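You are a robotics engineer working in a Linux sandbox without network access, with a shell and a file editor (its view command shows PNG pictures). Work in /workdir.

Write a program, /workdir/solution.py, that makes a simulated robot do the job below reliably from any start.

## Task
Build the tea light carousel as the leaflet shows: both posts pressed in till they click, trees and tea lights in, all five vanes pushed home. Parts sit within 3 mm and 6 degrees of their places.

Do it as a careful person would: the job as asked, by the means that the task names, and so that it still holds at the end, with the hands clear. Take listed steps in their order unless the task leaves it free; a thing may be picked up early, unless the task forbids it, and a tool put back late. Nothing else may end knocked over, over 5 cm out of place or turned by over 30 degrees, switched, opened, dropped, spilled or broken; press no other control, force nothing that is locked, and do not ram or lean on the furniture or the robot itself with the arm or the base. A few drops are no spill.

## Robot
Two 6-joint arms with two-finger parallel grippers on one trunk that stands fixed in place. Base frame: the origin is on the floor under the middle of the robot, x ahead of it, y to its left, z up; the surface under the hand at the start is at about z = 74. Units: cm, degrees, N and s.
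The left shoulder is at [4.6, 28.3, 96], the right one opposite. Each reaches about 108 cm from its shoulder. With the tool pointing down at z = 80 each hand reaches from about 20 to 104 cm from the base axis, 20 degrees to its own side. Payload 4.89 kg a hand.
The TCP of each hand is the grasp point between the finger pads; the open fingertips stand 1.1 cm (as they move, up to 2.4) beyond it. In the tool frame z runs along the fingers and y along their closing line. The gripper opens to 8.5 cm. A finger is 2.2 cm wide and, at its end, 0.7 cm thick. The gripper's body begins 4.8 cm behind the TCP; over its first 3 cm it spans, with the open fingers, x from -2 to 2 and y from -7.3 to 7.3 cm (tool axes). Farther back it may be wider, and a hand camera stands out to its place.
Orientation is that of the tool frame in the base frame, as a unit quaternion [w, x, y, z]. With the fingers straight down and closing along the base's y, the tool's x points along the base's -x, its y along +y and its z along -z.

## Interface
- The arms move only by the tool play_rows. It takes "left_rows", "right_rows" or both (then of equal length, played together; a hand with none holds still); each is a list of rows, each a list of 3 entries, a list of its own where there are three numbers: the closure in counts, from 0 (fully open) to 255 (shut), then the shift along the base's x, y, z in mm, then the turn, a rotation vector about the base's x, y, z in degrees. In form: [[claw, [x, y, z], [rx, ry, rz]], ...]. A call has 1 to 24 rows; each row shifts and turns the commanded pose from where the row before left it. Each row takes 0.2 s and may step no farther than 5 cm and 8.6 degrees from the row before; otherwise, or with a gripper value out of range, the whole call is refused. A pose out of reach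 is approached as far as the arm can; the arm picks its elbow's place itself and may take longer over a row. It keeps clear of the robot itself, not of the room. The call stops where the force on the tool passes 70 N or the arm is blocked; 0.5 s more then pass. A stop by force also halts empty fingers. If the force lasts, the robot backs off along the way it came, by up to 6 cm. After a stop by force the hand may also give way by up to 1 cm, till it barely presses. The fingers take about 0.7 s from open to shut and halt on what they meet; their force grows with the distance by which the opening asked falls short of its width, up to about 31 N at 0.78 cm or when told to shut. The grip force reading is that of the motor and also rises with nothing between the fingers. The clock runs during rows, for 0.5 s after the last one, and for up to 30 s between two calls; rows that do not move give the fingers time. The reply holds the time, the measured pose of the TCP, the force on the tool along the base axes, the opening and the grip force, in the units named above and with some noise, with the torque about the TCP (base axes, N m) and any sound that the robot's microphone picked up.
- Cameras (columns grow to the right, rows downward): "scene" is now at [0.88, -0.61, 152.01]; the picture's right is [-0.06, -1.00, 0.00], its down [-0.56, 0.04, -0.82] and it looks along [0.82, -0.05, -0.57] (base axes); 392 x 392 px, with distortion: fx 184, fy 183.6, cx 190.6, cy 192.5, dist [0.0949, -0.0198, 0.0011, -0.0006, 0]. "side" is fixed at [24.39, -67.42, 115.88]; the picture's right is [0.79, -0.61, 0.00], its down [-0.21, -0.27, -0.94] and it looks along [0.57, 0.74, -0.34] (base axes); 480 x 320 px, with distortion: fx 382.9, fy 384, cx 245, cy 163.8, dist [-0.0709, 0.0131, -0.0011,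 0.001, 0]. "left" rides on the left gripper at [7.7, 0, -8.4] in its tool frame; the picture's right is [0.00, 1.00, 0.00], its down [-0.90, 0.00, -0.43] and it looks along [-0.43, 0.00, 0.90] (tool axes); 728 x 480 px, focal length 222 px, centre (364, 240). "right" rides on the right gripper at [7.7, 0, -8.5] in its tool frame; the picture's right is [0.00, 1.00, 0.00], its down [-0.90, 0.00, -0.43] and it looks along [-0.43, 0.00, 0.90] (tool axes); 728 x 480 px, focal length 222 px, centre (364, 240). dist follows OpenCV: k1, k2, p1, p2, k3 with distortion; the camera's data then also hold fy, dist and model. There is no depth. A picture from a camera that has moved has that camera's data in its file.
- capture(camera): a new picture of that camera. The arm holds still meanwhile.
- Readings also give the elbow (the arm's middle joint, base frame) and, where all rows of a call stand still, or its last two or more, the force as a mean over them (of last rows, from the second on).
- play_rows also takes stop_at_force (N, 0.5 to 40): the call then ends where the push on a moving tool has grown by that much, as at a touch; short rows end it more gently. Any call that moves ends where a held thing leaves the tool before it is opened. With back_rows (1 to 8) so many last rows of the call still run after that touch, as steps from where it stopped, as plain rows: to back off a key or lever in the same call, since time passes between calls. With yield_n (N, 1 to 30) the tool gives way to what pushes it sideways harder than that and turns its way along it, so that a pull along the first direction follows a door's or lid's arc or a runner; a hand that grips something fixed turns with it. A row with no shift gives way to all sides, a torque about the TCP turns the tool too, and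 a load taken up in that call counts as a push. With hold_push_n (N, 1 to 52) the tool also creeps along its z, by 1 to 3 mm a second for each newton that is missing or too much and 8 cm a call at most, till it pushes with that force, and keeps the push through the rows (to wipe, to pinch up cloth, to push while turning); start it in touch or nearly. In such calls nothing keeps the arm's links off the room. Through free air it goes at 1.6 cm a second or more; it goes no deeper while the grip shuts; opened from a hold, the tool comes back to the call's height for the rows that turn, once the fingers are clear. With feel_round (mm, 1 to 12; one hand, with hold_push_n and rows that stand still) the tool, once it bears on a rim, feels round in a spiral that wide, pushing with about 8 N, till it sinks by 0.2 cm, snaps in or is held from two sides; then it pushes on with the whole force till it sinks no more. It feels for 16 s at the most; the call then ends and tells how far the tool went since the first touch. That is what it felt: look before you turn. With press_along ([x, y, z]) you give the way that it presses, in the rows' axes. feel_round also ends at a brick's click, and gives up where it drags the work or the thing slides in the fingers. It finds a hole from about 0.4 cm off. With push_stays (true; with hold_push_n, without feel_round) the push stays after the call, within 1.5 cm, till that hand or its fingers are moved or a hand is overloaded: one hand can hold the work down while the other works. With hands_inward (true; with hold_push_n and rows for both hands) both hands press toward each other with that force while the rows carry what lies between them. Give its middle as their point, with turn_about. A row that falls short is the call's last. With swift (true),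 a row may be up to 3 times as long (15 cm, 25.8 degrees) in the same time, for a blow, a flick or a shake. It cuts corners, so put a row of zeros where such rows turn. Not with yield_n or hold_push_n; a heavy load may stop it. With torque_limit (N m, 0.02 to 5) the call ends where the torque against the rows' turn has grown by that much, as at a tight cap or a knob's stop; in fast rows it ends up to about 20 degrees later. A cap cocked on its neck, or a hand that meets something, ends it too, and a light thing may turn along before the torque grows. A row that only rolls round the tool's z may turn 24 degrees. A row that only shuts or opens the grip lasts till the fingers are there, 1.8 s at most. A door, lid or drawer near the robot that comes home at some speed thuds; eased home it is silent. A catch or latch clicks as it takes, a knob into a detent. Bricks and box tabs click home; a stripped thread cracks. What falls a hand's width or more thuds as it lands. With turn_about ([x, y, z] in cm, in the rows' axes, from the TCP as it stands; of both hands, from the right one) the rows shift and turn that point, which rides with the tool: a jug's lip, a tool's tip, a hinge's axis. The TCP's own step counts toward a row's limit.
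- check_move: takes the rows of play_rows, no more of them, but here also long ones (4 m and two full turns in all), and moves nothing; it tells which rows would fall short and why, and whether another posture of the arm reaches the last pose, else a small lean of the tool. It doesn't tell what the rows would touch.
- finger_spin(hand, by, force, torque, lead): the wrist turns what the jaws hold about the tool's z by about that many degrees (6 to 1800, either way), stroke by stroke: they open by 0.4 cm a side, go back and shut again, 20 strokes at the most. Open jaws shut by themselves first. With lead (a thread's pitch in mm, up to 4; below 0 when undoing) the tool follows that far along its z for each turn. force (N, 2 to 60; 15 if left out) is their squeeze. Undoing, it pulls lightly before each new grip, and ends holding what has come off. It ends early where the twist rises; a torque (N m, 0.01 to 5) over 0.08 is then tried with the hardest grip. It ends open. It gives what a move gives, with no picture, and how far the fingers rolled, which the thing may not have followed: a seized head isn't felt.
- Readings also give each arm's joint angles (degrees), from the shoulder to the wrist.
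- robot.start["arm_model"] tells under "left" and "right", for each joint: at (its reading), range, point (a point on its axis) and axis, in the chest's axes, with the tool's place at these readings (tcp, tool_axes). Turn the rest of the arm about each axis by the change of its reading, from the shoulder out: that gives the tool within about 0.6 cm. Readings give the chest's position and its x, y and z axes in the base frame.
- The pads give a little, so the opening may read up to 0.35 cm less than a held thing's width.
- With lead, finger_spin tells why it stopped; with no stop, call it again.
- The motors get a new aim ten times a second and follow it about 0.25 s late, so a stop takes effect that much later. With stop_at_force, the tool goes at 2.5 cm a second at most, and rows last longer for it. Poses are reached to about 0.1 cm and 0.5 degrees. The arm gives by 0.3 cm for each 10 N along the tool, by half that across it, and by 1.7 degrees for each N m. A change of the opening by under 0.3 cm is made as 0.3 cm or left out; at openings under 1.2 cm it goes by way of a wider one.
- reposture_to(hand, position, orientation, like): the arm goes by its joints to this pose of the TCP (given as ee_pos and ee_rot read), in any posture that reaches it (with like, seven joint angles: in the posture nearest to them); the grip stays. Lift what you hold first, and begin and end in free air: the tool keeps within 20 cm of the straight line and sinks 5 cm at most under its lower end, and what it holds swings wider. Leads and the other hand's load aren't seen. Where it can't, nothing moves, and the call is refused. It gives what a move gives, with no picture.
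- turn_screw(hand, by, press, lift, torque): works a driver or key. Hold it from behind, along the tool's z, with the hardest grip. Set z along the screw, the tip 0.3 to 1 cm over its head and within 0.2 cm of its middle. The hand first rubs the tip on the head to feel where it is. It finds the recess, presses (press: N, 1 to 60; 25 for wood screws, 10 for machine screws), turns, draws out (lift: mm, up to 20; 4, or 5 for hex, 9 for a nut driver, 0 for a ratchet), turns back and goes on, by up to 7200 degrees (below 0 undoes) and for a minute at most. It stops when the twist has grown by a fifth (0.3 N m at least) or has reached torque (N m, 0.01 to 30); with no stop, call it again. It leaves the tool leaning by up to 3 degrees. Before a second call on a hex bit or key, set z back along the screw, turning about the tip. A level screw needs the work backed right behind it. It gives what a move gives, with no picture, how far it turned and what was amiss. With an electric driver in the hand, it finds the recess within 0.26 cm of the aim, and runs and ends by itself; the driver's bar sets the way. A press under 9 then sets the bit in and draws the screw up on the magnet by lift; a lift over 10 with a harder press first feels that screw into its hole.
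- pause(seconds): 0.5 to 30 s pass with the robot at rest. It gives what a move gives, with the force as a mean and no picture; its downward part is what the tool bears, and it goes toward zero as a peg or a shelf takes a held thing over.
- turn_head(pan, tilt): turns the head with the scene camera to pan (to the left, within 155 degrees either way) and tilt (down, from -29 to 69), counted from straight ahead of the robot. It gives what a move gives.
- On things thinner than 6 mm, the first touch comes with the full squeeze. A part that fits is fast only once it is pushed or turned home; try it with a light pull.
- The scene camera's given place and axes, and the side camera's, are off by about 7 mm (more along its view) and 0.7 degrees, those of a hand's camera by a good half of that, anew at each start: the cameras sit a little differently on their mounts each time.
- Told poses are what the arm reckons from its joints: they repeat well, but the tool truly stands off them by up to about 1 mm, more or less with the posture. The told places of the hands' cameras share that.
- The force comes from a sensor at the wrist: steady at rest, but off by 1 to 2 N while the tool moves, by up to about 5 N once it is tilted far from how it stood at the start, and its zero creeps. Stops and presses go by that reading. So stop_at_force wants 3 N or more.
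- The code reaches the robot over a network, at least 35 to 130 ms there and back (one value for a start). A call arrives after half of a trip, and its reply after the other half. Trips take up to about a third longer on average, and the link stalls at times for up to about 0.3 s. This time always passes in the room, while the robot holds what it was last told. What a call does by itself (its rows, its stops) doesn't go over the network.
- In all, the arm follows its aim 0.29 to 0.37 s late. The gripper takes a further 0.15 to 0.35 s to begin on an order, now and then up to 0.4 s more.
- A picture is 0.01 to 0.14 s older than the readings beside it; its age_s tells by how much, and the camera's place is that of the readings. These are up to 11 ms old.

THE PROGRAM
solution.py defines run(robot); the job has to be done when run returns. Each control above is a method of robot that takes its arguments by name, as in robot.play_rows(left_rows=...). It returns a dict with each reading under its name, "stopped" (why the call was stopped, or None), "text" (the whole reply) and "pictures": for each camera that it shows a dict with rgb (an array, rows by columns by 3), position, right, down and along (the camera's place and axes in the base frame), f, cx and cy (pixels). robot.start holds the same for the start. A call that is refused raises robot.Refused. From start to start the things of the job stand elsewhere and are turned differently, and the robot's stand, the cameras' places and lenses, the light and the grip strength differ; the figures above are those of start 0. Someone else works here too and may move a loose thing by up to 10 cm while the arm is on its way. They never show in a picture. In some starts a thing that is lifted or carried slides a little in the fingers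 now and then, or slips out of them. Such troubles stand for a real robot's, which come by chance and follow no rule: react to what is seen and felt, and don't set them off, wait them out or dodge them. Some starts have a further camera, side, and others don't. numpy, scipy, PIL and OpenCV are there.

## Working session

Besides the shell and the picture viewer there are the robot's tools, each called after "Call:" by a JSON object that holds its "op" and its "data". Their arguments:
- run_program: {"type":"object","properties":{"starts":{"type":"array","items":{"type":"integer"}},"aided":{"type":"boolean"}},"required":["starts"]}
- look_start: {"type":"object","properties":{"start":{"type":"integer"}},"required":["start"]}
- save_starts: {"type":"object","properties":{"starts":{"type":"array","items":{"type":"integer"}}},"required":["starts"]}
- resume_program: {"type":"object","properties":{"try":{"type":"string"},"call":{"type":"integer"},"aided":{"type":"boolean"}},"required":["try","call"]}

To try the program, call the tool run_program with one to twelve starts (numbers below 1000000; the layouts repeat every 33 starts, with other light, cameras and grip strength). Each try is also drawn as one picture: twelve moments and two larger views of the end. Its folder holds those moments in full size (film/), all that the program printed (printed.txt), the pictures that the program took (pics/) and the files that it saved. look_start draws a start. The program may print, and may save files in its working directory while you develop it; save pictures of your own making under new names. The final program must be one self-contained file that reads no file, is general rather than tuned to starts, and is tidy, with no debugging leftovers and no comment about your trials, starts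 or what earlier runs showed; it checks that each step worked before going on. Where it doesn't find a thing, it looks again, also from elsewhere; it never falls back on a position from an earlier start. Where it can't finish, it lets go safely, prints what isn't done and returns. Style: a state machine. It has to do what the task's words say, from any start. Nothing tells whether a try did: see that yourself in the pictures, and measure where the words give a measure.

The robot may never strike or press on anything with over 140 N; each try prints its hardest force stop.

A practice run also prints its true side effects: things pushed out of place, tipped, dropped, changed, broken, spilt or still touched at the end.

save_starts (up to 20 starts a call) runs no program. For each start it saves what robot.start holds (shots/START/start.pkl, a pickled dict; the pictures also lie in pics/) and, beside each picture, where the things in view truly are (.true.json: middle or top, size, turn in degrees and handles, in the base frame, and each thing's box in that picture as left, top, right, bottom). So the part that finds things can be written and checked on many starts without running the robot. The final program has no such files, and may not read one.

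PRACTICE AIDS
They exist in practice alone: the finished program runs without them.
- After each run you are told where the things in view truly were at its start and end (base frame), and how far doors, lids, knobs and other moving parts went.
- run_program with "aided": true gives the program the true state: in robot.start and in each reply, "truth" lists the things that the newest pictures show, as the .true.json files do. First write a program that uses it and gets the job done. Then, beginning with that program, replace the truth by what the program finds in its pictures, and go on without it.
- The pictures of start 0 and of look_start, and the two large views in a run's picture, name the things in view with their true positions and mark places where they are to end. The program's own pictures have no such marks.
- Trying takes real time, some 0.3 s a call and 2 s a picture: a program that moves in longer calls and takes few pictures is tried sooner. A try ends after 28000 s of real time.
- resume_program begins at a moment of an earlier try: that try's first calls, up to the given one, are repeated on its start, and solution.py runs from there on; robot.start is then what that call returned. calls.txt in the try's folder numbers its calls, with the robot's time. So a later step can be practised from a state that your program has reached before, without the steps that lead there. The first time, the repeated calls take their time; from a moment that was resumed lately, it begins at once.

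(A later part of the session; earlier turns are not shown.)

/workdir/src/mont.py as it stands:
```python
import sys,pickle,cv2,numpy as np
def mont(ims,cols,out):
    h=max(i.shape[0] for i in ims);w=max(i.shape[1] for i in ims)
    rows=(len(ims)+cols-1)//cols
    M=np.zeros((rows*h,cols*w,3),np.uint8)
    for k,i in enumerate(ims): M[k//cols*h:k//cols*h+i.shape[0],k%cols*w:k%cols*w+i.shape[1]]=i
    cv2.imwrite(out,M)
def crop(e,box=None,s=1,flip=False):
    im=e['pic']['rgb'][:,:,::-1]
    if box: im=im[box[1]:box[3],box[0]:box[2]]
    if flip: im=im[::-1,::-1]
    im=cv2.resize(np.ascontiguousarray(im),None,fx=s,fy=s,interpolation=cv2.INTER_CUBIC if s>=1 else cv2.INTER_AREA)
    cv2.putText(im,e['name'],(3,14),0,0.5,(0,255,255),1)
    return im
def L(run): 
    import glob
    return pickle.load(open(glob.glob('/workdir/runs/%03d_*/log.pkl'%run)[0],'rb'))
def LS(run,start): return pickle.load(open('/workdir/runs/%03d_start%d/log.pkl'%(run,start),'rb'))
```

```bash
cd /workdir; cat src/b_shapes.py
```

```text
# --------------------------------------------------------------------------- shapes

OUTLINE, CREASE, HOLE, PAINT = range(4)
WOOD, WHITE, RED, GREEN, YELLOW, BROWN, BLUE, DULL, UNSEEN = range(9)


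class Shape:
    """A rigid thing: edges that a camera can find, solids that hide them, and blocks to keep clear of.

    Each edge sample holds its point, tangent, the normals of its two faces, the way out of the
    material, and its kind.
    """

    def __init__(self, spacing=0.18):
        self.spacing = spacing
        self.edges = np.zeros((0, 16))
        self.cones = []
        self.lathes = []
        self.prisms = []
        self.blocks = np.zeros((0, 7))
        self.reach = 0.0

    def add(self, points, tangents, normal_a, normal_b, outward, kind):
        columns = np.broadcast_arrays(points, unit(tangents), normal_a, normal_b, unit(outward))
        self.edges = np.vstack([self.edges, np.hstack(columns + (np.full((len(points), 1), kind),))])
        self.reach = max(self.reach, 2 * np.linalg.norm(points, axis=1).max())

    def ring(self, centre, radius, normal_a, normal_b, kind):
        """A level circle; the normals are given as (radial, up)."""
        phi = np.linspace(0, 2 * np.pi, max(24, int(2 * np.pi * radius / self.spacing)), endpoint=False)
        out = np.stack([np.cos(phi), np.sin(phi), 0 * phi], 1)
        a, b = (n[0] * out + n[1] * UP for n in (normal_a, normal_b))
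        self.add(np.asarray(centre) + radius * out, np.cross(UP, out), a, b, -out if kind == HOLE else a + b, kind)
        return self

    def hole(self, centre, radius, facing=1):
        return self.ring(centre, radius, (0, facing), (0, facing), HOLE)

    def line(self, a, b, normal_a, normal_b, outward, kind):
        a, b = np.asarray(a, float), np.asarray(b, float)
        count = max(1, int(round(np.linalg.norm(b - a) / self.spacing)))
        self.add(a + np.outer((np.arange(count) + 0.5) / count, b - a), b - a, normal_a, normal_b, outward, kind)
        return self

    def lathe(self, profile, at=(0.0, 0.0), creases=(), plain=()):
        """A turned solid with the given (radius, height) profile, listed from the bottom up."""
        profile = np.array([(0, profile[0][1])] + list(profile) + [(0, profile[-1][1])], float)
        steps = np.diff(profile, axis=0)
        normals = unit(np.stack([steps[:, 1], -steps[:, 0]], 1))
        for i, (radius, z) in enumerate(profile[1:-1]):
            convex = steps[i, 0] * steps[i + 1, 1] - steps[i, 1] * steps[i + 1, 0] > 0
            if radius > 0.1 and i not in plain and (convex or i in creases):
                self.ring((*at, z), radius, normals[i], normals[i + 1], CREASE if i in creases else OUTLINE)
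        for a, b, normal in zip(profile[:-1], profile[1:], normals):
            if b[1] - a[1] > 0.15:
                count = max(1, int(round(np.linalg.norm(b - a) / self.spacing)))
                for s in (np.arange(count) + 0.5) / count:
                    self.cones.append((*at, *(a + s * (b - a)), *normal))
        self.lathes.append((np.array(at), profile[1:-1, 1] + 1e-6 * np.arange(len(profile) - 2), profile[1:-1, 0]))
        self.reach = max(self.reach, 2 * (np.linalg.norm(profile, axis=1).max() + np.linalg.norm(at)))
        return self

    def prism(self, corners, bottom, top, top_kind=OUTLINE):
        """An upright solid over a polygon that is listed counter-clockwise."""
        corners = np.array(corners, float)
        for a, b in zip(corners, np.roll(corners, -1, 0)):
            side = unit([b[1] - a[1], a[0] - b[0], 0])
            self.line((*a, top), (*b, top), side, UP, side + UP, top_kind)
            self.line((*a, bottom), (*b, bottom), side, -UP, side - UP, OUTLINE)
        self.prisms.append((corners, bottom, top))
        return self

    def block(self, bottom, top, radius=0.0, half=(0.0, 0.0), at=(0.0, 0.0)):
        """An upright box with rounded corners; with no half sizes, a cylinder."""
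        self.blocks = np.vstack([self.blocks, [*at, (bottom + top) / 2, *half, (top - bottom) / 2, radius]])
        return self

    def distance(self, points):
        """Signed distance of points from the blocks."""
        gap = np.abs(points[..., None, :] - self.blocks[:, :3]) - self.blocks[:, 3:6]
        side = np.hypot(np.maximum(gap[..., 0], 0), np.maximum(gap[..., 1], 0)) - self.blocks[:, 6]
        side += np.minimum(np.maximum(gap[..., 0], gap[..., 1]), 0)
        outside = np.hypot(np.maximum(side, 0), np.maximum(gap[..., 2], 0))
        return (outside + np.minimum(np.maximum(side, gap[..., 2]), 0)).min(-1)

    def balls(self):
        """Balls (x, y, z, radius) that together stand for the blocks."""
        balls = []
        for x, y, z, hx, hy, hz, radius in self.blocks:
            r = min(max(radius, min(hx, hy)), hz, 1.0)
            spans = [np.linspace(-h, h, 1 + int(np.ceil(2 * h / 0.9))) for h in np.maximum([hx + radius - r, hy + radius - r, hz - r], 0)]
            if radius > r:
                phi = np.linspace(0, 2 * np.pi, int(6 * radius) + 4, endpoint=False)
                spots = [(k * (radius - r) * np.cos(a), k * (radius - r) * np.sin(a)) for a in phi for k in (1, 0.5)[:1 + (radius > 2.2)]]
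            else:
                spots = [(a, b) for a in spans[0] for b in spans[1]]
            balls += [(x + a, y + b, z + c, r) for a, b in spots for c in spans[2]]
        return np.array(balls)

    def contains(self, points, skin=0.03):
        x, y, z = np.moveaxis(points, -1, 0)
        inside = np.zeros(x.shape, bool)
        for at, heights, radii in self.lathes:
            level = (z > heights[0] + skin) & (z < heights[-1] - skin)
            inside[level] |= np.hypot(x[level] - at[0], y[level] - at[1]) < np.interp(z[level], heights, radii) - skin
        for corners, bottom, top in self.prisms:
            level = (z > bottom + skin) & (z < top - skin)
            u, v = x[level], y[level]
            odd = np.zeros(u.shape, bool)
            for a, b in zip(corners, np.roll(corners, -1, 0)):
                if a[1] != b[1]:
                    odd ^= ((a[1] > v) != (b[1] > v)) & (u < a[0] + (v - a[1]) * (b[0] - a[0]) / (b[1] - a[1]))
            inside[level] |= odd
        return inside

    def seen_from(self, eye):
        """Points, tangents, outward directions and kinds of the edges in sight of eye."""
        e = self.edges
        sight = unit(eye - e[:, :3])
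        a, b, kind = np.sum(e[:, 6:9] * sight, 1), np.sum(e[:, 9:12] * sight, 1), e[:, 15]
        contour = (a > 0) != (b > 0)
        keep = np.where(kind >= HOLE, a > 0.25, contour | ((kind == CREASE) & (np.minimum(a, b) > 0)))
        found = [np.column_stack([e[:, :6], e[:, 12:15], np.where(contour & (kind == CREASE), OUTLINE, kind)])[keep]]
        if self.cones:
            x, y, radius, z, n_out, n_up = np.array(self.cones).T
            cosine = (radius - n_up * (eye[2] - z) / n_out) / np.maximum(np.hypot(eye[0] - x, eye[1] - y), 1e-6)
            for sign in (-1, 1):
                phi = np.arctan2(eye[1] - y, eye[0] - x) + sign * np.arccos(np.clip(cosine, -1, 1))
                c, s = np.cos(phi), np.sin(phi)
                found.append(np.column_stack([x + radius * c, y + radius * s, z, -n_up * c, -n_up * s, n_out,
                                              n_out * c, n_out * s, n_up, 0 * z + OUTLINE])[np.abs(cosine) < 0.95])
        found = np.vstack(found)
        steps = 0.12 * 1.12 ** np.arange(44)
        rays = found[:, None, :3] + steps[steps < self.reach, None] * unit(eye - found[:, :3])[:, None]
        found = found[~self.contains(rays).any(1)]
        return found[:, :3], found[:, 3:6], found[:, 6:9], found[:, 9].astype(int)


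# Sizes of the kit, in cm. A part's origin lies on its axis, at its lowest point unless noted.
MAT_RISE = 0.87            # the board's mat above the table
BASE_RISE = 2.0            # the base's top above the mat
POST_SPAN, CUP_SPAN, TREE_SPAN = 7.2, 6.9, 2.9
BEARING_TOP = 1.0
PIN, DISC, BOSS = 0.9, 0.77, 2.27
TREE_PEG, POST_PEG, POST_SHOULDER = 0.7, 1.2, 12.2
HUB_RADIUS, HUB_HEIGHT, SLOT_HEIGHT, SLOT_SLANT = 2.6, 2.0, 1.0, 30.0
TAB = 1.45


def base_shape():
    """Origin in the middle of the top face; x runs through the cups and y through the post holes."""
    shape = Shape(0.08).lathe([(0.89, 0), (0.89, BEARING_TOP)], creases=(1,)).hole((0, 0, BEARING_TOP), 0.3)
    shape.block(-BASE_RISE, 0, 9.3).block(0, BEARING_TOP, 0.9)
    for sign in (-1, 1):
        shape.spacing = 0.08
        shape.hole((0, sign * POST_SPAN, 0), 0.485)
        shape.spacing = 0.4
        shape.lathe([(2.09, 0), (2.09, 0.4)], at=(sign * CUP_SPAN, 0)).block(0, 0.4, 2.1, at=(sign * CUP_SPAN, 0))
    return shape


def turntable_shape():
    """Origin in the middle of the disc's underside; x runs through the trees' holes."""
    shape = Shape(0.2).lathe([(0.25, -PIN), (0.25, 0), (4.19, 0), (4.19, DISC - 0.06), (4.13, DISC)], plain=(0,))
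    shape.spacing = 0.1
    shape.lathe([(1.075, DISC), (1.075, BOSS)], creases=(0, 1)).hole((0, 0, BOSS), 0.5)
    shape.hole((TREE_SPAN, 0, DISC), 0.385).hole((-TREE_SPAN, 0, DISC), 0.385)
    return shape.block(-PIN, 0, 0.25).block(0, DISC, 4.2).block(DISC, BOSS, 1.08)


def tree_shape():
    shape = Shape(0.1).lathe([(0.35, 0), (0.35, TREE_PEG), (1.08, TREE_PEG), (1.08, 1.63), (0.82, 1.92), (0.95, 2.07),
                              (0.78, 3.0), (0.62, 3.25), (0.67, 3.4), (0.56, 3.95), (0.03, 5.19)])
    return shape.block(0, TREE_PEG, 0.35).block(TREE_PEG, 2.4, 1.08).block(2.4, 4.0, 0.85).block(4.0, 5.2, 0.5)


def light_shape():
    """The cup mirrors its surroundings, so only its rim and the wax are looked for."""
    shape = Shape(0.12).ring((0, 0, 1.6), 1.9, (0, 1), (0, 1), PAINT)
    return shape.block(0, 1.6, 1.9).block(1.6, 2.2, 0.1)


def post_shape():
    shape = Shape(0.15).lathe([(0.35, 0), (0.45, 0.12), (0.45, POST_PEG), (0.87, POST_PEG), (0.87, 2.05), (0.6, 2.5),
                               (0.69, 2.8), (0.69, 11.2), (0.6, 11.4), (0.78, 11.9), (0.78, POST_SHOULDER),
                               (0.47, POST_SHOULDER), (0.47, 13.1), (0.3, 13.4)])
    return shape.block(0, 13.4, 0.47).block(POST_PEG, 2.4, 0.88).block(2.4, POST_SHOULDER, 0.76)


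def bridge_shape():
    """x runs along the bar."""
    shape = Shape(0.2).prism([(-8.7, -1.3), (8.7, -1.3), (8.7, 1.3), (-8.7, 1.3)], 0, 1.0)
    shape.spacing = 0.08
    for x, radius in ((-POST_SPAN, 0.5), (0, 0.58), (POST_SPAN, 0.5)):
        shape.hole((x, 0, 1.0), radius)
    return shape.block(0, 1.0, half=(8.7, 1.3))


def spindle_shape():
    return Shape(0.15).lathe([(0.38, 0), (0.48, 0.12), (0.48, 14.88), (0.38, 15.0)]).block(0, 15.0, 0.5)


def slot_frame(index):
    """A slot's mouth in the hub's frame: x points outward and z is the normal of the vane that it takes."""
    return yawed(72 * index) @ frame(turn([SLOT_SLANT, 0, 0]), (HUB_RADIUS, 0, SLOT_HEIGHT))


def hub_shape(slots=True):
    r, h = HUB_RADIUS, HUB_HEIGHT
    shape = Shape(0.16).lathe([(r - 0.09, 0), (r, 0.09), (r, h - 0.09), (r - 0.09, h)]).block(0, h, r)
    corners = np.array([(-0.62, -0.16), (0.62, -0.16), (0.62, 0.16), (-0.62, 0.16)])
    for index in range(5 * slots):
        slot = slot_frame(index)
        for a, b in zip(corners, np.roll(corners, -1, 0)):
            count = int(np.linalg.norm(b - a) / 0.07)
            flat = a + np.outer((np.arange(count) + 0.5) / count, b - a)
            points = carry(slot, np.column_stack([0 * flat[:, 0], flat]))
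            points -= np.outer(r - np.sqrt(2 * r * r - np.sum(points[:, :2] ** 2, 1)), slot[:3, 0])
            normal = unit(points * [1, 1, 0])
            inward = slot[:3, :3] @ [0, a[1] - b[1], b[0] - a[0]]
            shape.add(points, np.gradient(points, axis=0), normal, normal, inward, HOLE)
    return shape


def vane_shape():
    """Origin in the middle of the tab's end; x runs along the blade."""
    half = [(0, 0.47), (0.2, 0.6), (TAB, 0.6), (TAB, 0.93), (TAB + 0.25, 1.18), (4.47, 1.8), (7.95, 1.79), (8.2, 1.59)]
    shape = Shape(0.12).prism([(x, -y) for x, y in half] + half[::-1], -0.15, 0.15)
    shape.line((6.6, -1.5, 0.15), (6.6, 1.5, 0.15), UP, UP, (1, 0, 0), PAINT)
    shape.block(-0.15, 0.15, half=(0.75, 0.6), at=(0.75, 0)).block(-0.15, 0.15, half=(0.75, 1.4), at=(2.2, 0))
    return shape.block(-0.15, 0.15, half=(2.62, 1.8), at=(5.58, 0))


SHAPES = {"base": base_shape(), "turntable": turntable_shape(), "tree": tree_shape(), "light": light_shape(),
          "post": post_shape(), "bridge": bridge_shape(), "spindle": spindle_shape(), "hub": hub_shape(),
          "vane": vane_shape()}


# --------------------------------------------------------------------------- the gripper

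PAD_HALF = 1.1


def fingertip(width):
    """How far the fingertips stand beyond the TCP."""
    return np.sqrt(5.75 ** 2 - (width / 2 - 0.57) ** 2) - 3.32


def gripper_bars(width):
    """One half of the gripper as bars: two (y, z) ends, half the width along x and half the thickness."""
    y, tip = width / 2, fingertip(width)
    knuckle = (5.4 + 0.1 * width, -6.1 - 0.3 * width)
    return [((y + 0.37, tip), (y + 0.37, tip - 3.8), PAD_HALF, 0.37),
            ((y + 0.55, tip - 1.0), (y + 1.15, tip - 4.6), 1.0, 0.45),
            ((y + 0.3, tip - 4.5), (y + 3.1, tip - 5.2), 1.0, 0.65),
            ((y + 0.9, tip - 3.9), (1.32, -7.75), 1.9, 0.65),
            ((y + 2.4, tip - 4.5), knuckle, 1.4, 0.75),
            ((1.3, -5.1), (1.3, -9.0), 1.8, 1.3)]


def gripper_balls(width):
    """Balls (x, y, z, radius) in the tool frame that stand for the hand with its camera."""
    balls = []
    for a, b, half, thick in gripper_bars(width):
        a, b = np.array(a), np.array(b)
        a = a + unit(b - a) * min(thick, 0.6) * 0.75
        for s in np.linspace(0, 1, 1 + int(np.linalg.norm(b - a) / (1.9 * thick))):
            y, z = a + s * (b - a)
            for x in np.linspace(-1, 1, 2 + (half > 2.2 * thick)) * (half - 0.8 * thick):
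                balls += [(x, y, z, thick), (x, -y, z, thick)]
    balls += [(0, 0, z, 4.0) for z in (-11.0, -13.5, -16.0, -18.5)] + [(0, 0, -21.0, 4.3), (0, 0, -24.5, 5.2)]
    balls += [(0, y, -8.6, 2.0) for y in (-3.8, 3.8)] + [(5.4, 0, -11.0, 1.4), (-4.0, 0, -11.5, 1.2)]
    balls += [(8.25 + 0.9 * x, y, -9.55 + 0.43 * x, 1.55) for x in (-1.0, 1.0) for y in (-1.0, 1.0)]
    return np.array(balls)


def behind_gripper(eye, points, width, margin=0.12):
    """Which points the gripper hides from eye, all in the tool frame."""
    hidden = np.zeros(len(points), bool)
    for a, b, half, thick in gripper_bars(width):
        for side in (-1, 1):
            a3, b3 = np.array([0, side * a[0], a[1]]), np.array([0, side * b[0], b[1]])
            along = unit(b3 - a3)
            axes = np.array([[1, 0, 0], np.cross(along, [1, 0, 0]), along])
            size = np.array([half, thick, np.linalg.norm(b3 - a3) / 2]) + margin
            start, way = axes @ (eye - (a3 + b3) / 2), (points - eye) @ axes.T + 1e-9
            enter, leave = (-np.sign(way) * size - start) / way, (np.sign(way) * size - start) / way
            hidden |= enter.max(1) < np.minimum(leave.min(1), 1)
    return hidden
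```

```bash
cd /workdir; cat src/c_view.py
```

```text
# --------------------------------------------------------------------------- pictures and fitting

MOUNT = frame(turn([0, -25.5, 0]) @ turn([0, 0, 90]), (7.68, -0.01, -8.39))
MAT_COLOUR = np.log([90.0, 120.0, 165.0])


def log_colours(rgb):
    return np.log(cv2.GaussianBlur(rgb.astype(np.float32), (0, 0), 0.7) + 6)


def bluish(logs):
    return (logs[..., 2] - logs[..., 0] > 0.3) & (logs[..., 2] - logs[..., 1] > 0.08)


class Eye:
    """What is known about one hand's camera: its pose in the tool frame and its colour cast."""

    def __init__(self):
        self.mount = MOUNT.copy()
        self.cast = np.zeros(3)

    def balance(self, views):
        """Takes the colour cast from the blue mat."""
        logs = np.concatenate([log_colours(view.rgb)[::3, ::3] for view in views])
        mat = logs[bluish(logs) & (logs[..., 2] > 4.3)]
        if len(mat) > 500:
            self.cast = np.median(mat, 0) - MAT_COLOUR


class View:
    """One picture of a hand camera."""

    def __init__(self, picture, eye, width):
        camera = frame(np.column_stack([picture[axis] for axis in ("right", "down", "along")]), picture["position"])
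        self.eye, self.tool, self.width = eye, camera @ inverse(MOUNT), width
        self.f, self.centre = picture["f"], np.array([picture["cx"], picture["cy"]]) - 0.5
        self.rgb = picture["rgb"].astype(np.float32)

    @cached_property
    def paints(self):
        """Each pixel's colour class."""
        red, green, blue = np.moveaxis(log_colours(self.rgb) - self.eye.cast, -1, 0)
        a, b = red - green, blue - green
        rules = {BLUE: (b - a > 0.36) & (b > 0.14),
                 GREEN: (a < -0.17) & (b < -0.04),
                 RED: (a > 0.22) & (b > -0.35 * a),
                 YELLOW: (b < -0.3) & (b < -0.12 - 2.3 * a),
                 BROWN: (a > 0.11 - 0.5 * b) & (a > 0.13),
                 WOOD: (b - a < -0.055) & (green > 4.1),
                 WHITE: green > 4.9}
        paints = np.select(list(rules.values()), list(rules), DULL).astype(np.uint8)
        rows, columns = np.mgrid[0:paints.shape[0]:4, 0:paints.shape[1]:4] + 1.5
        far = self.pose[:3, 3] + 30 * self.rays(np.column_stack([columns.ravel(), rows.ravel()]))
        hidden = ~self.shows(far).reshape(rows.shape)
        paints[np.kron(hidden, np.ones((4, 4), bool))[:paints.shape[0], :paints.shape[1]]] = UNSEEN
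        return paints

    @property
    def pose(self):
        return self.tool @ self.eye.mount

    def project(self, points):
        local = carry(inverse(self.pose), points)
        return self.centre + self.f * local[..., :2] / np.maximum(local[..., 2:], 1e-3)

    def rays(self, pixels):
        flat = (np.asarray(pixels, float) - self.centre) / self.f
        return unit(np.concatenate([flat, np.ones_like(flat[..., :1])], -1) @ self.pose[:3, :3].T)

    def at_height(self, pixels, z):
        rays, origin = self.rays(pixels), self.pose[:3, 3]
        return origin + rays * ((z - origin[2]) / np.minimum(rays[..., 2:], -1e-3))

    def frames(self, pixels, border=3):
        size = np.array(self.rgb.shape[1::-1])
        return np.all((pixels >= border) & (pixels < size - border), -1)

    def shows(self, points):
        """Which points lie in the picture and are not behind the fingers."""
        hidden = behind_gripper(self.eye.mount[:3, 3], carry(inverse(self.tool), points), self.width)
        return self.frames(self.project(points)) & ~hidden

    def colours(self, pixels):
        pixels = pixels.astype(np.float32)
        return cv2.remap(self.rgb, pixels[..., 0], pixels[..., 1], cv2.INTER_CUBIC, borderMode=cv2.BORDER_REPLICATE)


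class Match:
    """The picture's edges that lie across the edges of a posed shape."""

    def __init__(self, shape, pose, view, span, others=()):
        self.view = view
        points, tangents, outward, kinds = shape.seen_from(carry(inverse(pose), view.pose[:3, 3]))
        world = carry(pose, points)
        pixels = view.project(world)
        along = view.project(carry(pose, points + 0.01 * tangents)) - pixels
        keep = view.shows(world) & (np.linalg.norm(along, axis=1) > 0.02)
        for other in others:
            keep[keep] = ~other.hides(view.pose[:3, 3], world[keep])
        self.points, self.kinds, pixels, along = points[keep], kinds[keep], pixels[keep], unit(along[keep])
        self.count = len(pixels)
        if not self.count:
            return
        across = along[:, ::-1] * [1, -1]
        out = view.project(carry(pose, self.points + 0.01 * outward[keep])) - pixels
        self.across = across * np.where(np.sum(across * out, 1) < 0, -1, 1)[:, None]
        self.pixels = pixels
        offsets = np.arange(-round(2 * span) - 5, round(2 * span) + 6) * 0.5
        line = pixels[:, None] + offsets[None, :, None] * self.across[:, None]
        profile = np.maximum(sum(view.colours(line + s * along[:, None]) for s in (-0.8, 0.0, 0.8)) / 3, 0)
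        slope = np.linalg.norm(ndimage.gaussian_filter1d(profile, 1.0, axis=1, order=1), axis=2)
        before, here, after = slope[:, 4:-6], slope[:, 5:-5], slope[:, 6:-4]
        peak = (here > before) & (here >= after)
        self.offsets = offsets[5:-5] + 0.25 * (before - after) / np.minimum(before - 2 * here + after, -1e-6) * peak
        inner, outer = (profile[:, :-10] + profile[:, 2:-8]) / 2, (profile[:, 8:-2] + profile[:, 10:]) / 2
        light_in, light_out = inner.sum(2) + 40, outer.sum(2) + 40
        tint = np.linalg.norm((inner + 13) / light_in[..., None] - (outer + 13) / light_out[..., None], axis=2)
        step = np.log(light_out / light_in)
        kind = self.kinds[:, None]
        strength = np.where(kind == HOLE, 1.6 * np.maximum(-step, 0) + 2 * tint * (step < 0),
                            6 * tint + np.where(kind == CREASE, 1.2, 0.5) * np.abs(step))
        sharp = np.clip(here / (0.1 * np.linalg.norm(outer - inner, axis=2) + 1), 0, 1) ** 2
        self.strength = peak * sharp * np.tanh(strength) ** 2 * view.frames(line[:, 5:-5], 1)

    def residuals(self, pose, sigma):
        """For each sample: how far its likeliest edge lies, the weight of that, and the sample in camera axes."""
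        world = carry(pose, self.points)
        gaps = self.offsets - np.sum((self.view.project(world) - self.pixels) * self.across, 1)[:, None]
        likely = self.strength * np.exp(-0.5 * (gaps / sigma) ** 2)
        best = likely.argmax(1)[:, None]
        weight = np.take_along_axis(likely, best, 1)[:, 0]
        local = carry(inverse(self.view.pose), world)
        slope = np.column_stack([self.across, -np.sum(self.across * local[:, :2], 1) / local[:, 2]])
        return np.take_along_axis(gaps, best, 1)[:, 0], weight / (weight + 0.08), local, slope * self.view.f / local[:, 2:]


class Thing:
    """A shape at a pose."""

    def __init__(self, kind, pose, shape=None):
        self.kind, self.pose = kind, pose
        self.shape = shape or SHAPES[kind]
        self.placed = False
        low = (self.shape.blocks[:, :3] - self.shape.blocks[:, 3:6] - self.shape.blocks[:, 6:] * [1, 1, 0]).min(0)
        high = (self.shape.blocks[:, :3] + self.shape.blocks[:, 3:6] + self.shape.blocks[:, 6:] * [1, 1, 0]).max(0)
        self.centre, self.half = (low + high) / 2, (high - low) / 2

    @property
    def middle(self):
        return carry(self.pose, self.centre)

    def clearance(self, points, radii=0.0, cap=4.0):
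        """Distance of balls from this thing, up to cap."""
        local = carry(inverse(self.pose), points)
        radii = np.broadcast_to(radii, local.shape[:-1])
        near = (np.abs(local - self.centre) - self.half).max(-1) < cap + radii
        gaps = np.full(near.shape, cap)
        gaps[near] = np.minimum(self.shape.distance(local[near]) - radii[near], cap)
        return gaps

    def hides(self, eye, points):
        """Which points this thing hides from eye."""
        sight = unit(eye - points)
        radius = np.linalg.norm(self.half)
        depth = np.sum((self.middle - points) * sight, 1)
        hidden = (np.linalg.norm(self.middle - points - depth[:, None] * sight, axis=1) < radius) & (depth > -radius)
        steps = np.maximum(depth[hidden, None] + np.arange(-radius, radius, 0.2), 0.15)
        rays = points[hidden, None] + steps[..., None] * sight[hidden, None]
        hidden[hidden] = (self.clearance(rays, cap=0.2) < 0.02).any(1)
        return hidden


FINE = (2.0, 1.3, 0.9, 0.7)
WIDE = (6.0, 4.0, 3.0) + FINE
PIXEL_NOISE = 1.5


def nudged(pose, step):
    """The pose shifted by step[:3] and turned about its origin by step[3:]."""
    return frame(turn(step[3:6]) @ pose[:3, :3], pose[:3, 3] + step[:3])


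def leeway(shift, tilt, spin=None, axes=None):
    """How far a pose may be off, in cm and degrees along the given axes, as an information matrix."""
    sigmas = np.concatenate([np.broadcast_to(shift, 3), np.broadcast_to(tilt, 2), [np.max(tilt) if spin is None else spin]])
    both = np.kron(np.eye(2), np.eye(3) if axes is None else axes[:3, :3])
    return both @ np.diag(sigmas ** -2.0) @ both.T


def equations(match, pose, sigma):
    """Weighted pixel gaps, and their slopes by the pose and by the camera's mount."""
    gaps, weights, local, slope = match.residuals(pose, sigma)
    root = np.sqrt(weights) / max(PIXEL_NOISE, sigma)
    world = slope @ match.view.pose[:3, :3].T
    by_pose = np.hstack([world, np.radians(np.cross(match.points @ pose[:3, :3].T, world))])
    by_mount = -np.hstack([slope, np.radians(np.cross(local, slope))])
    return gaps * root, by_pose * root[:, None], by_mount * root[:, None]


def fit(shape, guess, views, prior, sigmas=FINE, others=(), start=None):
    """The pose near guess at which the shape's edges best meet those in the views, and the share that does."""
    pose = guess if start is None else start
    for sigma in sigmas:
        matches = [m for m in (Match(shape, pose, view, 2.5 * sigma + 1, others) for view in views) if m.count]
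        if not matches:
            return pose, 0.0
        for _ in range(3):
            off = np.concatenate([guess[:3, 3] - pose[:3, 3], turn_of(guess[:3, :3] @ pose[:3, :3].T)])
            normal, pull = prior.copy(), prior @ off
            for match in matches:
                gaps, slopes, _ = equations(match, pose, sigma)
                normal += slopes.T @ slopes
                pull += slopes.T @ gaps
            pose = nudged(pose, np.linalg.solve(normal, pull))
    weights = np.concatenate([match.residuals(pose, 0.7)[1] for match in matches])
    return pose, float(weights.sum() / max(len(weights), 25))


def calibrate(eye, things, views):
    """Finds the camera's mount, together with the poses of level things, from views with different turns."""
    first, guesses = eye.mount.copy(), [thing.pose for thing in things]
    size = 6 * (len(things) + 1)
    for sigma in (7.0, 5.0, 4.0, 3.0, 2.0, 1.5, 1.0, 0.8):
        matches = [(i, Match(thing.shape, thing.pose, view, 2.5 * sigma + 1)) for i, thing in enumerate(things) for view in views]
        for _ in range(3):
            normal, pull = np.zeros((size, size)), np.zeros(size)
            back = inverse(eye.mount) @ first
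            offs = [np.concatenate([back[:3, 3], turn_of(back[:3, :3])])]
            offs += [np.concatenate([g[:3, 3] - t.pose[:3, 3], turn_of(g[:3, :3] @ t.pose[:3, :3].T)]) for g, t in zip(guesses, things)]
            for k, off in enumerate(offs):
                prior = leeway(1.0, 0.03, 3.0) if k else leeway(0.6, 0.6)
                normal[6 * k:6 * k + 6, 6 * k:6 * k + 6] = prior
                pull[6 * k:6 * k + 6] = prior @ off
            for i, match in matches:
                if match.count:
                    gaps, by_pose, by_mount = equations(match, things[i].pose, sigma)
                    slopes = np.zeros((len(gaps), size))
                    slopes[:, :6], slopes[:, 6 * i + 6:6 * i + 12] = by_mount, by_pose
                    normal += slopes.T @ slopes
                    pull += slopes.T @ gaps
            step = np.linalg.solve(normal, pull).reshape(-1, 6)
            eye.mount = eye.mount @ frame(turn(step[0, 3:]), step[0, :3])
            for thing, change in zip(things, step[1:]):
                thing.pose = nudged(thing.pose, change)
    return min(np.mean(match.residuals(things[0].pose, 0.7)[1]) if match.count else 0.0 for i, match in matches if i == 0)
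```

```bash
cd /workdir; cat src/d_find.py; cat src/dev.py; cat src/t_find.py; cat src/mk.sh; cat src/pr.sh
```

```text
# --------------------------------------------------------------------------- finding things

def circle(radius, z, count, at=(0.0, 0.0)):
    phi = np.linspace(0, 2 * np.pi, count, endpoint=False)
    return [(at[0] + radius * np.cos(a), at[1] + radius * np.sin(a), z) for a in phi]


def lattice(xs, ys, zs):
    return [(x, y, z) for x in xs for y in ys for z in zs]


def leanings(tilts, step):
    """Turns that lean an upright thing by each tilt toward all sides, about step degrees apart."""
    return [turn([0, 0, yaw]) @ turn([0, tilt, 0]) for tilt in tilts
            for yaw in np.linspace(0, 360, max(1, round(360 / step * np.sin(np.radians(tilt)))), endpoint=False)]


def attitudes(yaws, pitches, rolls):
    return [turn([0, 0, yaw]) @ turn([0, pitch, 0]) @ turn([roll, 0, 0]) for yaw in yaws for pitch in pitches for roll in rolls]


class Pattern:
    """How a part shows in colour: groups of points on it and beside it, and the ways in which it may lie."""

    def __init__(self, anchor, turns, on, beside):
        self.anchor, self.turns, self.key = np.array(anchor, float), np.array(turns), on[0][0]
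        groups = [(c, p, 1 / len(on)) for c, p in on] + [(c, p, -0.8 / len(beside)) for c, p in beside]
        self.points = np.vstack([points for _, points, _ in groups])
        self.colours = np.concatenate([[colour] * len(points) for colour, points, _ in groups])
        self.weights = np.concatenate([[share / len(points)] * len(points) for _, points, share in groups])


PATTERNS = {
    "base": Pattern((0, 0, 0.6), attitudes(range(0, 180, 4), [0], [0]),
                    [(YELLOW, circle(0.5, 0.6, 4) + circle(1.5, 0.2, 8, (CUP_SPAN, 0)) + circle(1.5, 0.2, 8, (-CUP_SPAN, 0))),
                     (WOOD, circle(3.0, 0, 8) + circle(2.8, 0, 8, (0, 5.5)) + circle(2.8, 0, 8, (0, -5.5)))],
                    [(WOOD, circle(10.0, 0, 20)), (YELLOW, circle(2.7, 0.2, 8, (CUP_SPAN, 0)) + circle(2.7, 0.2, 8, (-CUP_SPAN, 0)))]),
    "turntable": Pattern((2.0, 0, 0.6), attitudes(range(0, 360, 90), [-12, 0, 12], [-12, 0, 12]),
                         [(WHITE, circle(2.0, 0.6, 6) + circle(3.7, 0.6, 14))],
                         [(WHITE, circle(4.8, 0.6, 16) + circle(0.6, 2.0, 4))]),
    "tree": Pattern((0, 0, 2.0), leanings([0, 20, 40, 60, 80, 98], 12),
                    [(GREEN, circle(0.7, 1.1, 6) + circle(0.4, 2.2, 4) + lattice([0], [0], [1.0, 3.0, 3.6, 4.2]))],
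                    [(GREEN, circle(1.6, 1.2, 6) + circle(1.3, 2.9, 6) + circle(0.9, 4.3, 6) + circle(0.7, 0.1, 6))]),
    "light": Pattern((0, 0, 1.5), leanings([0, 14, 28], 14),
                     [(YELLOW, circle(0.7, 1.5, 4) + circle(1.4, 1.5, 10))], [(YELLOW, circle(2.3, 1.5, 12))]),
    "post": Pattern((0, 0, 6.7), leanings([0, 6, 14, 25, 40, 55, 65, 73, 81, 89], 7),
                    [(RED, lattice([0], [0], np.linspace(1.6, 11.8, 12)))],
                    [(RED, [p for z in (3, 6.7, 10.4) for p in circle(1.3, z, 4)] + lattice([0], [0], [0.2, 0.7, 12.7, 13.2]))]),
    "spindle": Pattern((0, 0, 7.5), leanings([0, 5, 11, 20, 35, 50, 62, 70, 77, 84, 90], 6),
                       [(WOOD, lattice([0], [0], np.linspace(0.6, 14.6, 12)))],
                       [(WOOD, [p for z in (2.5, 7.5, 12.5) for p in circle(1.1, z, 4)] + lattice([0], [0], [-0.9, -0.5, 15.5, 15.9]))]),
    "bridge": Pattern((3.6, 0, 0.7), attitudes(range(0, 180, 5), [-14, -7, 0, 7, 14], [-22, 0, 22]),
                      [(WOOD, lattice([-8.2, -5.5, -3.5, -1.5, 1.5, 3.5, 5.5, 8.2], [-0.85, 0.85], [0.7]))],
                      [(WOOD, lattice([-7, -3.5, 0, 3.5, 7], [-1.9, 1.9], [0.9]) + lattice([-9.3, 9.3], [-0.8, 0, 0.8], [0.9]))]),
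    "hub": Pattern((0, 0, 1.7), leanings([0, 14, 28], 14),
                   [(WOOD, circle(1.0, 1.7, 4) + circle(2.1, 1.7, 10))],
                   [(WOOD, circle(3.2, 1.8, 14) + circle(2.1, 3.0, 6))]),
    "vane": Pattern((7.4, 0, 0), attitudes(range(0, 360, 10), [-30, -15, 0, 15, 30], [-30, 0, 30]),
                    [(RED, lattice([7.0, 7.8], [-1.3, 0, 1.3], [0])),
                     (WOOD, lattice([4.5, 6.0], [-1.3, 1.3], [0]) + lattice([2.2], [-0.8, 0.8], [0]) + [(0.6, 0, 0)])],
                    [(RED, lattice([6.0, 8.8], [-1.2, 1.2], [0]) + lattice([7.4], [-2.4, 2.4], [0])),
                     (WOOD, lattice([3.0, 5.5], [-2.3, 2.3], [0]) + lattice([0.6], [-1.2, 1.2], [0]))]),
}


class Votes:
    """For each cell of a box of space: the share of the views that see each colour there."""

    STEP = 0.4

    def __init__(self, views, low, high):
        self.low = np.asarray(low, float)
        x, y, z = np.ix_(*(np.arange(a, b, self.STEP, dtype=np.float32) for a, b in zip(low, high)))
        counts = np.zeros((UNSEEN, x.size, y.size, z.size), np.uint8)
        for view in views:
            u, v, w = ((row[0] * x + row[3]) + row[1] * y + row[2] * z for row in inverse(view.pose)[:3].astype(np.float32))
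            scale = np.float32(view.f) / np.maximum(w, 1)
            u, v = (scale * a + np.float32(c) for a, c in zip((u, v), view.centre))
            paints = cv2.remap(view.paints, u.reshape(x.size, -1), v.reshape(x.size, -1), cv2.INTER_NEAREST, borderValue=UNSEEN)
            paints = np.where(scale > view.f / 60, paints.reshape(w.shape), UNSEEN)
            for colour in range(UNSEEN):
                counts[colour] += paints == colour
        self.seen = counts.sum(0, dtype=np.uint8)
        self.shares = counts / np.maximum(self.seen, 2).astype(np.float32)

    def places(self, cells):
        return self.low + self.STEP * np.stack(np.unravel_index(cells, self.seen.shape), -1)

    def search(self, kind, count):
        """The poses that best match the kind's pattern, as (score, pose), well apart from each other."""
        pattern, shares = PATTERNS[kind], self.shares.ravel()
        strides = np.array(self.seen.strides) // self.seen.itemsize
        cells = np.flatnonzero(self.shares[pattern.key] > 0.55)
        best, which = np.zeros(len(cells)), np.zeros(len(cells), int)
        gate = np.flatnonzero(pattern.weights > 0)[[0, -1]]
        for index, R in enumerate(pattern.turns):
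            offsets = np.round((pattern.points - pattern.anchor) @ R.T / self.STEP).astype(int) @ strides + pattern.colours * self.seen.size
            open_ = np.flatnonzero(shares.take(cells[:, None] + offsets[gate], mode="clip").sum(1) > 0.7)
            scores = shares.take(cells[open_, None] + offsets, mode="clip") @ pattern.weights
            better = scores > best[open_]
            best[open_[better]], which[open_[better]] = scores[better], index
        turns = pattern.turns[which]
        origins = self.places(cells) - turns @ pattern.anchor
        middles = origins + turns @ pattern.points[pattern.weights > 0].mean(0)
        found = []
        while len(found) < count and best.max(initial=0) > 0.25:
            i = best.argmax()
            found.append((best[i], frame(turns[i], origins[i])))
            best[np.linalg.norm(middles - middles[i], axis=1) < 1.9] = 0
        return found
import sys,pickle,glob,time
from scipy.optimize import least_squares
sys.path.insert(0,'/workdir/src')
from mont import L,mont
def build(*names):
    return ''.join(open('/workdir/src/%s.py'%n).read() for n in names)
exec(build('a_head','b_shapes','c_view','d_find'))
def overlay(view,items,scale=4,size=None,centre=None,name=''):
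    """items: (shape,pose)"""
    P=[];K=[];W=[]
    for sh,T in items:
        p,_,_,k=sh.seen_from(carry(inverse(T),view.pose[:3,3])); P.append(view.project(carry(T,p)));K.append(k);W.append(carry(T,p))
    P=np.vstack(P);K=np.hstack(K)
    ok=(P[:,0]>0)&(P[:,0]<728)&(P[:,1]>0)&(P[:,1]<480)
    if not ok.any(): ok[:]=True
    lo,hi=P[ok].min(0)-10,P[ok].max(0)+10
    c=(lo+hi)/2 if centre is None else np.array(centre)
    if size is None: size=(int((hi-lo)[0]*scale),int((hi-lo)[1]*scale))
    elif scale is None: scale=min(size[0]/(hi-lo)[0],size[1]/(hi-lo)[1])
    M=np.array([[scale,0,size[0]/2-scale*c[0]],[0,scale,size[1]/2-scale*c[1]]])
    im=cv2.warpAffine(np.ascontiguousarray(view.rgb[:,:,::-1].astype(np.uint8)),M,size,flags=cv2.INTER_CUBIC)
    vis=view.shows(np.vstack(W))
    for p,k,o in zip(P@M[:,:2].T+M[:,2],K,vis):
        if np.abs(p).max()<1e4: cv2.circle(im,(int(p[0]*16),int(p[1]*16)),14,[(255,0,255),(0,255,0),(0,255,255),(255,255,0)][k] if o else (128,128,128),-1,cv2.LINE_AA,4)
    cv2.putText(im,name,(3,14),0,0.5,(0,255,255),1)
    return im
def nudge(T,x): return frame(turn(x[3:6])@T[:3,:3],T[:3,3]+x[:3])
def shapefit(make,x0,views,sigmas=(4,3,2,1.5,1,0.7,0.7),prior=None,setup=None,verbose=True):
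    """make(x)->list of (shape,pose); generic numeric fit by closest-edge distance"""
    x=np.array(x0,float); prior=np.ones(len(x)) if prior is None else np.array(prior,float)
    for sg in sigmas:
        if setup: setup(x)
        items=make(x); tg=[]
        for vi,v in enumerate(views):
            for ii,(sh,T) in enumerate(items):
                m=Match(sh,T,v,2.5*sg)
                if m.count:
                    g,w,_,_=m.residuals(T,sg); tg.append((vi,ii,m.points,m.pixels+g[:,None]*m.across,m.across,np.sqrt(w)))
        def res(x):
            if setup: setup(x)
            items=make(x); out=[]
            for vi,ii,pts,px,n,w in tg:
                sh,T=items[ii]; v=views[vi]
                p,t,_,_=sh.seen_from_all(carry(inverse(T),v.pose[:3,3]))
                from scipy.spatial import cKDTree
                j=cKDTree(p).query(pts)[1]
                q=p[j]+t[j]*np.sum((pts-p[j])*t[j],1)[:,None]*0
                a=v.project(carry(T,q)); b=unit(v.project(carry(T,q+0.01*t[j]))-a); nn=b[:,::-1]*[1,-1]; nn*=np.sign(np.sum(nn*n,1))[:,None]
                out.append(w*np.sum((px-a)*nn,1))
            return np.hstack(out+[(x-x0)/prior*0.5])
        r=res(x); J=np.stack([(res(x+1e-4*e)-r)/1e-4 for e in np.eye(len(x))],1)
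        bad=np.abs(J).max(1)>500; J[bad]=0
        x=x-np.linalg.lstsq(J,r,rcond=None)[0]
        if verbose: print(sg,'rms %.3f'%np.sqrt(np.sum(r**2)/sum((t[5]**2).sum() for t in tg)),'inl %.2f'%np.mean(np.hstack([t[5]**2 for t in tg])))
    if setup: setup(x)
    return x
def _all(self,eye):
    c=self.contains; self.contains=lambda p:np.zeros(p.shape[:-1],bool); r=self.reach; self.reach=0.13
    o=self.seen_from(eye); del self.contains; self.reach=r; return o
Shape.seen_from_all=_all

np.set_printoptions(suppress=True,linewidth=200)

from mont import LS
def eye_with(m):
    e=Eye(); e.mount=m; return e
def views_of(log,eyes): return {e['name']:View(e['pic'],eyes[e['hand']],e['read'][e['hand']+'_width']) for e in log if 'hand' in e}
def views33(*runs):
    m,b=pickle.load(open('/workdir/runs/013_start33/cal.pkl','rb'))
    return views_of([e for r in runs for e in L(r)],{h:eye_with(m[h]) for h in HANDS})
BOARD={1:(0,0),3:(5,-5),6:(5,-5),9:(0,0),22:(0,0),23:(5,10),24:(5,-5)}
def load(s,run=25,cal=True):
    M=pickle.load(open('/workdir/v/mounts25.pkl','rb')); log=LS(run,s)
    eyes={h:eye_with(M[s,h] if cal else MOUNT.copy()) for h in HANDS}; V=views_of(log,eyes)
    for h in HANDS: eyes[h].balance([v for v in V.values() if v.eye is eyes[h]])
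    return eyes,V,list({(t['name'],tuple(t['centre'])):t for e in log for t in e['truth']}.values())
PAL=np.array([(120,190,240),(255,255,255),(0,0,255),(0,200,0),(0,255,255),(0,60,130),(200,100,30),(70,70,70),(0,0,0)],np.uint8)
exec(open('/workdir/src/dev.py').read())
N=dict(base=1,turntable=1,tree=2,light=2,post=2,spindle=1,bridge=1,hub=1,vane=5)
for s in map(int,sys.argv[1:]):
    dx,dy=BOARD[s]; eyes,V,tr=load(s); vs=[v for n,v in V.items() if n[0]=='s']
    t=time.time(); c=np.array([80.4+dx,dy,74.9]); votes=Votes(vs,c-[26,52,1.1],c+[28,52,20]); print(s,'votes %.1fs'%(time.time()-t))
    for k in N:
        t=time.time(); f=votes.search(k,N[k]+2); out=''
        for sc,T in f:
            m=Thing(k,T).middle; c=[x for x in tr if k in x['name'] and np.linalg.norm(m-x['centre'])<2.5]
            out+=' %.2f'%sc+('(e%.1f t%.0f/%d)'%(np.linalg.norm(m-c[0]['centre']),angle_between(T[:3,2],UP),c[0]['tilt']) if c else str(m.round().astype(int)))
        print('  ',k,'%.1fs'%(time.time()-t),out)
mk () 
{ 
    cat src/a_head.py src/b_shapes.py src/c_view.py src/x_lib3.py src/$1.py > solution.py
}
cat /workdir/runs/$(printf %03d $1)_start${2:-*}/printed.txt | sed -e 's/ stop=None//' -e 's/; the commanded pose now lies.*//' -e 's/: the force on the tool changed by as much as was asked/ TOUCH/' -e 's/carousel //' -e 's/wooden //' -e 's/beeswax tea //' | cut -c1-${3:-220}
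```

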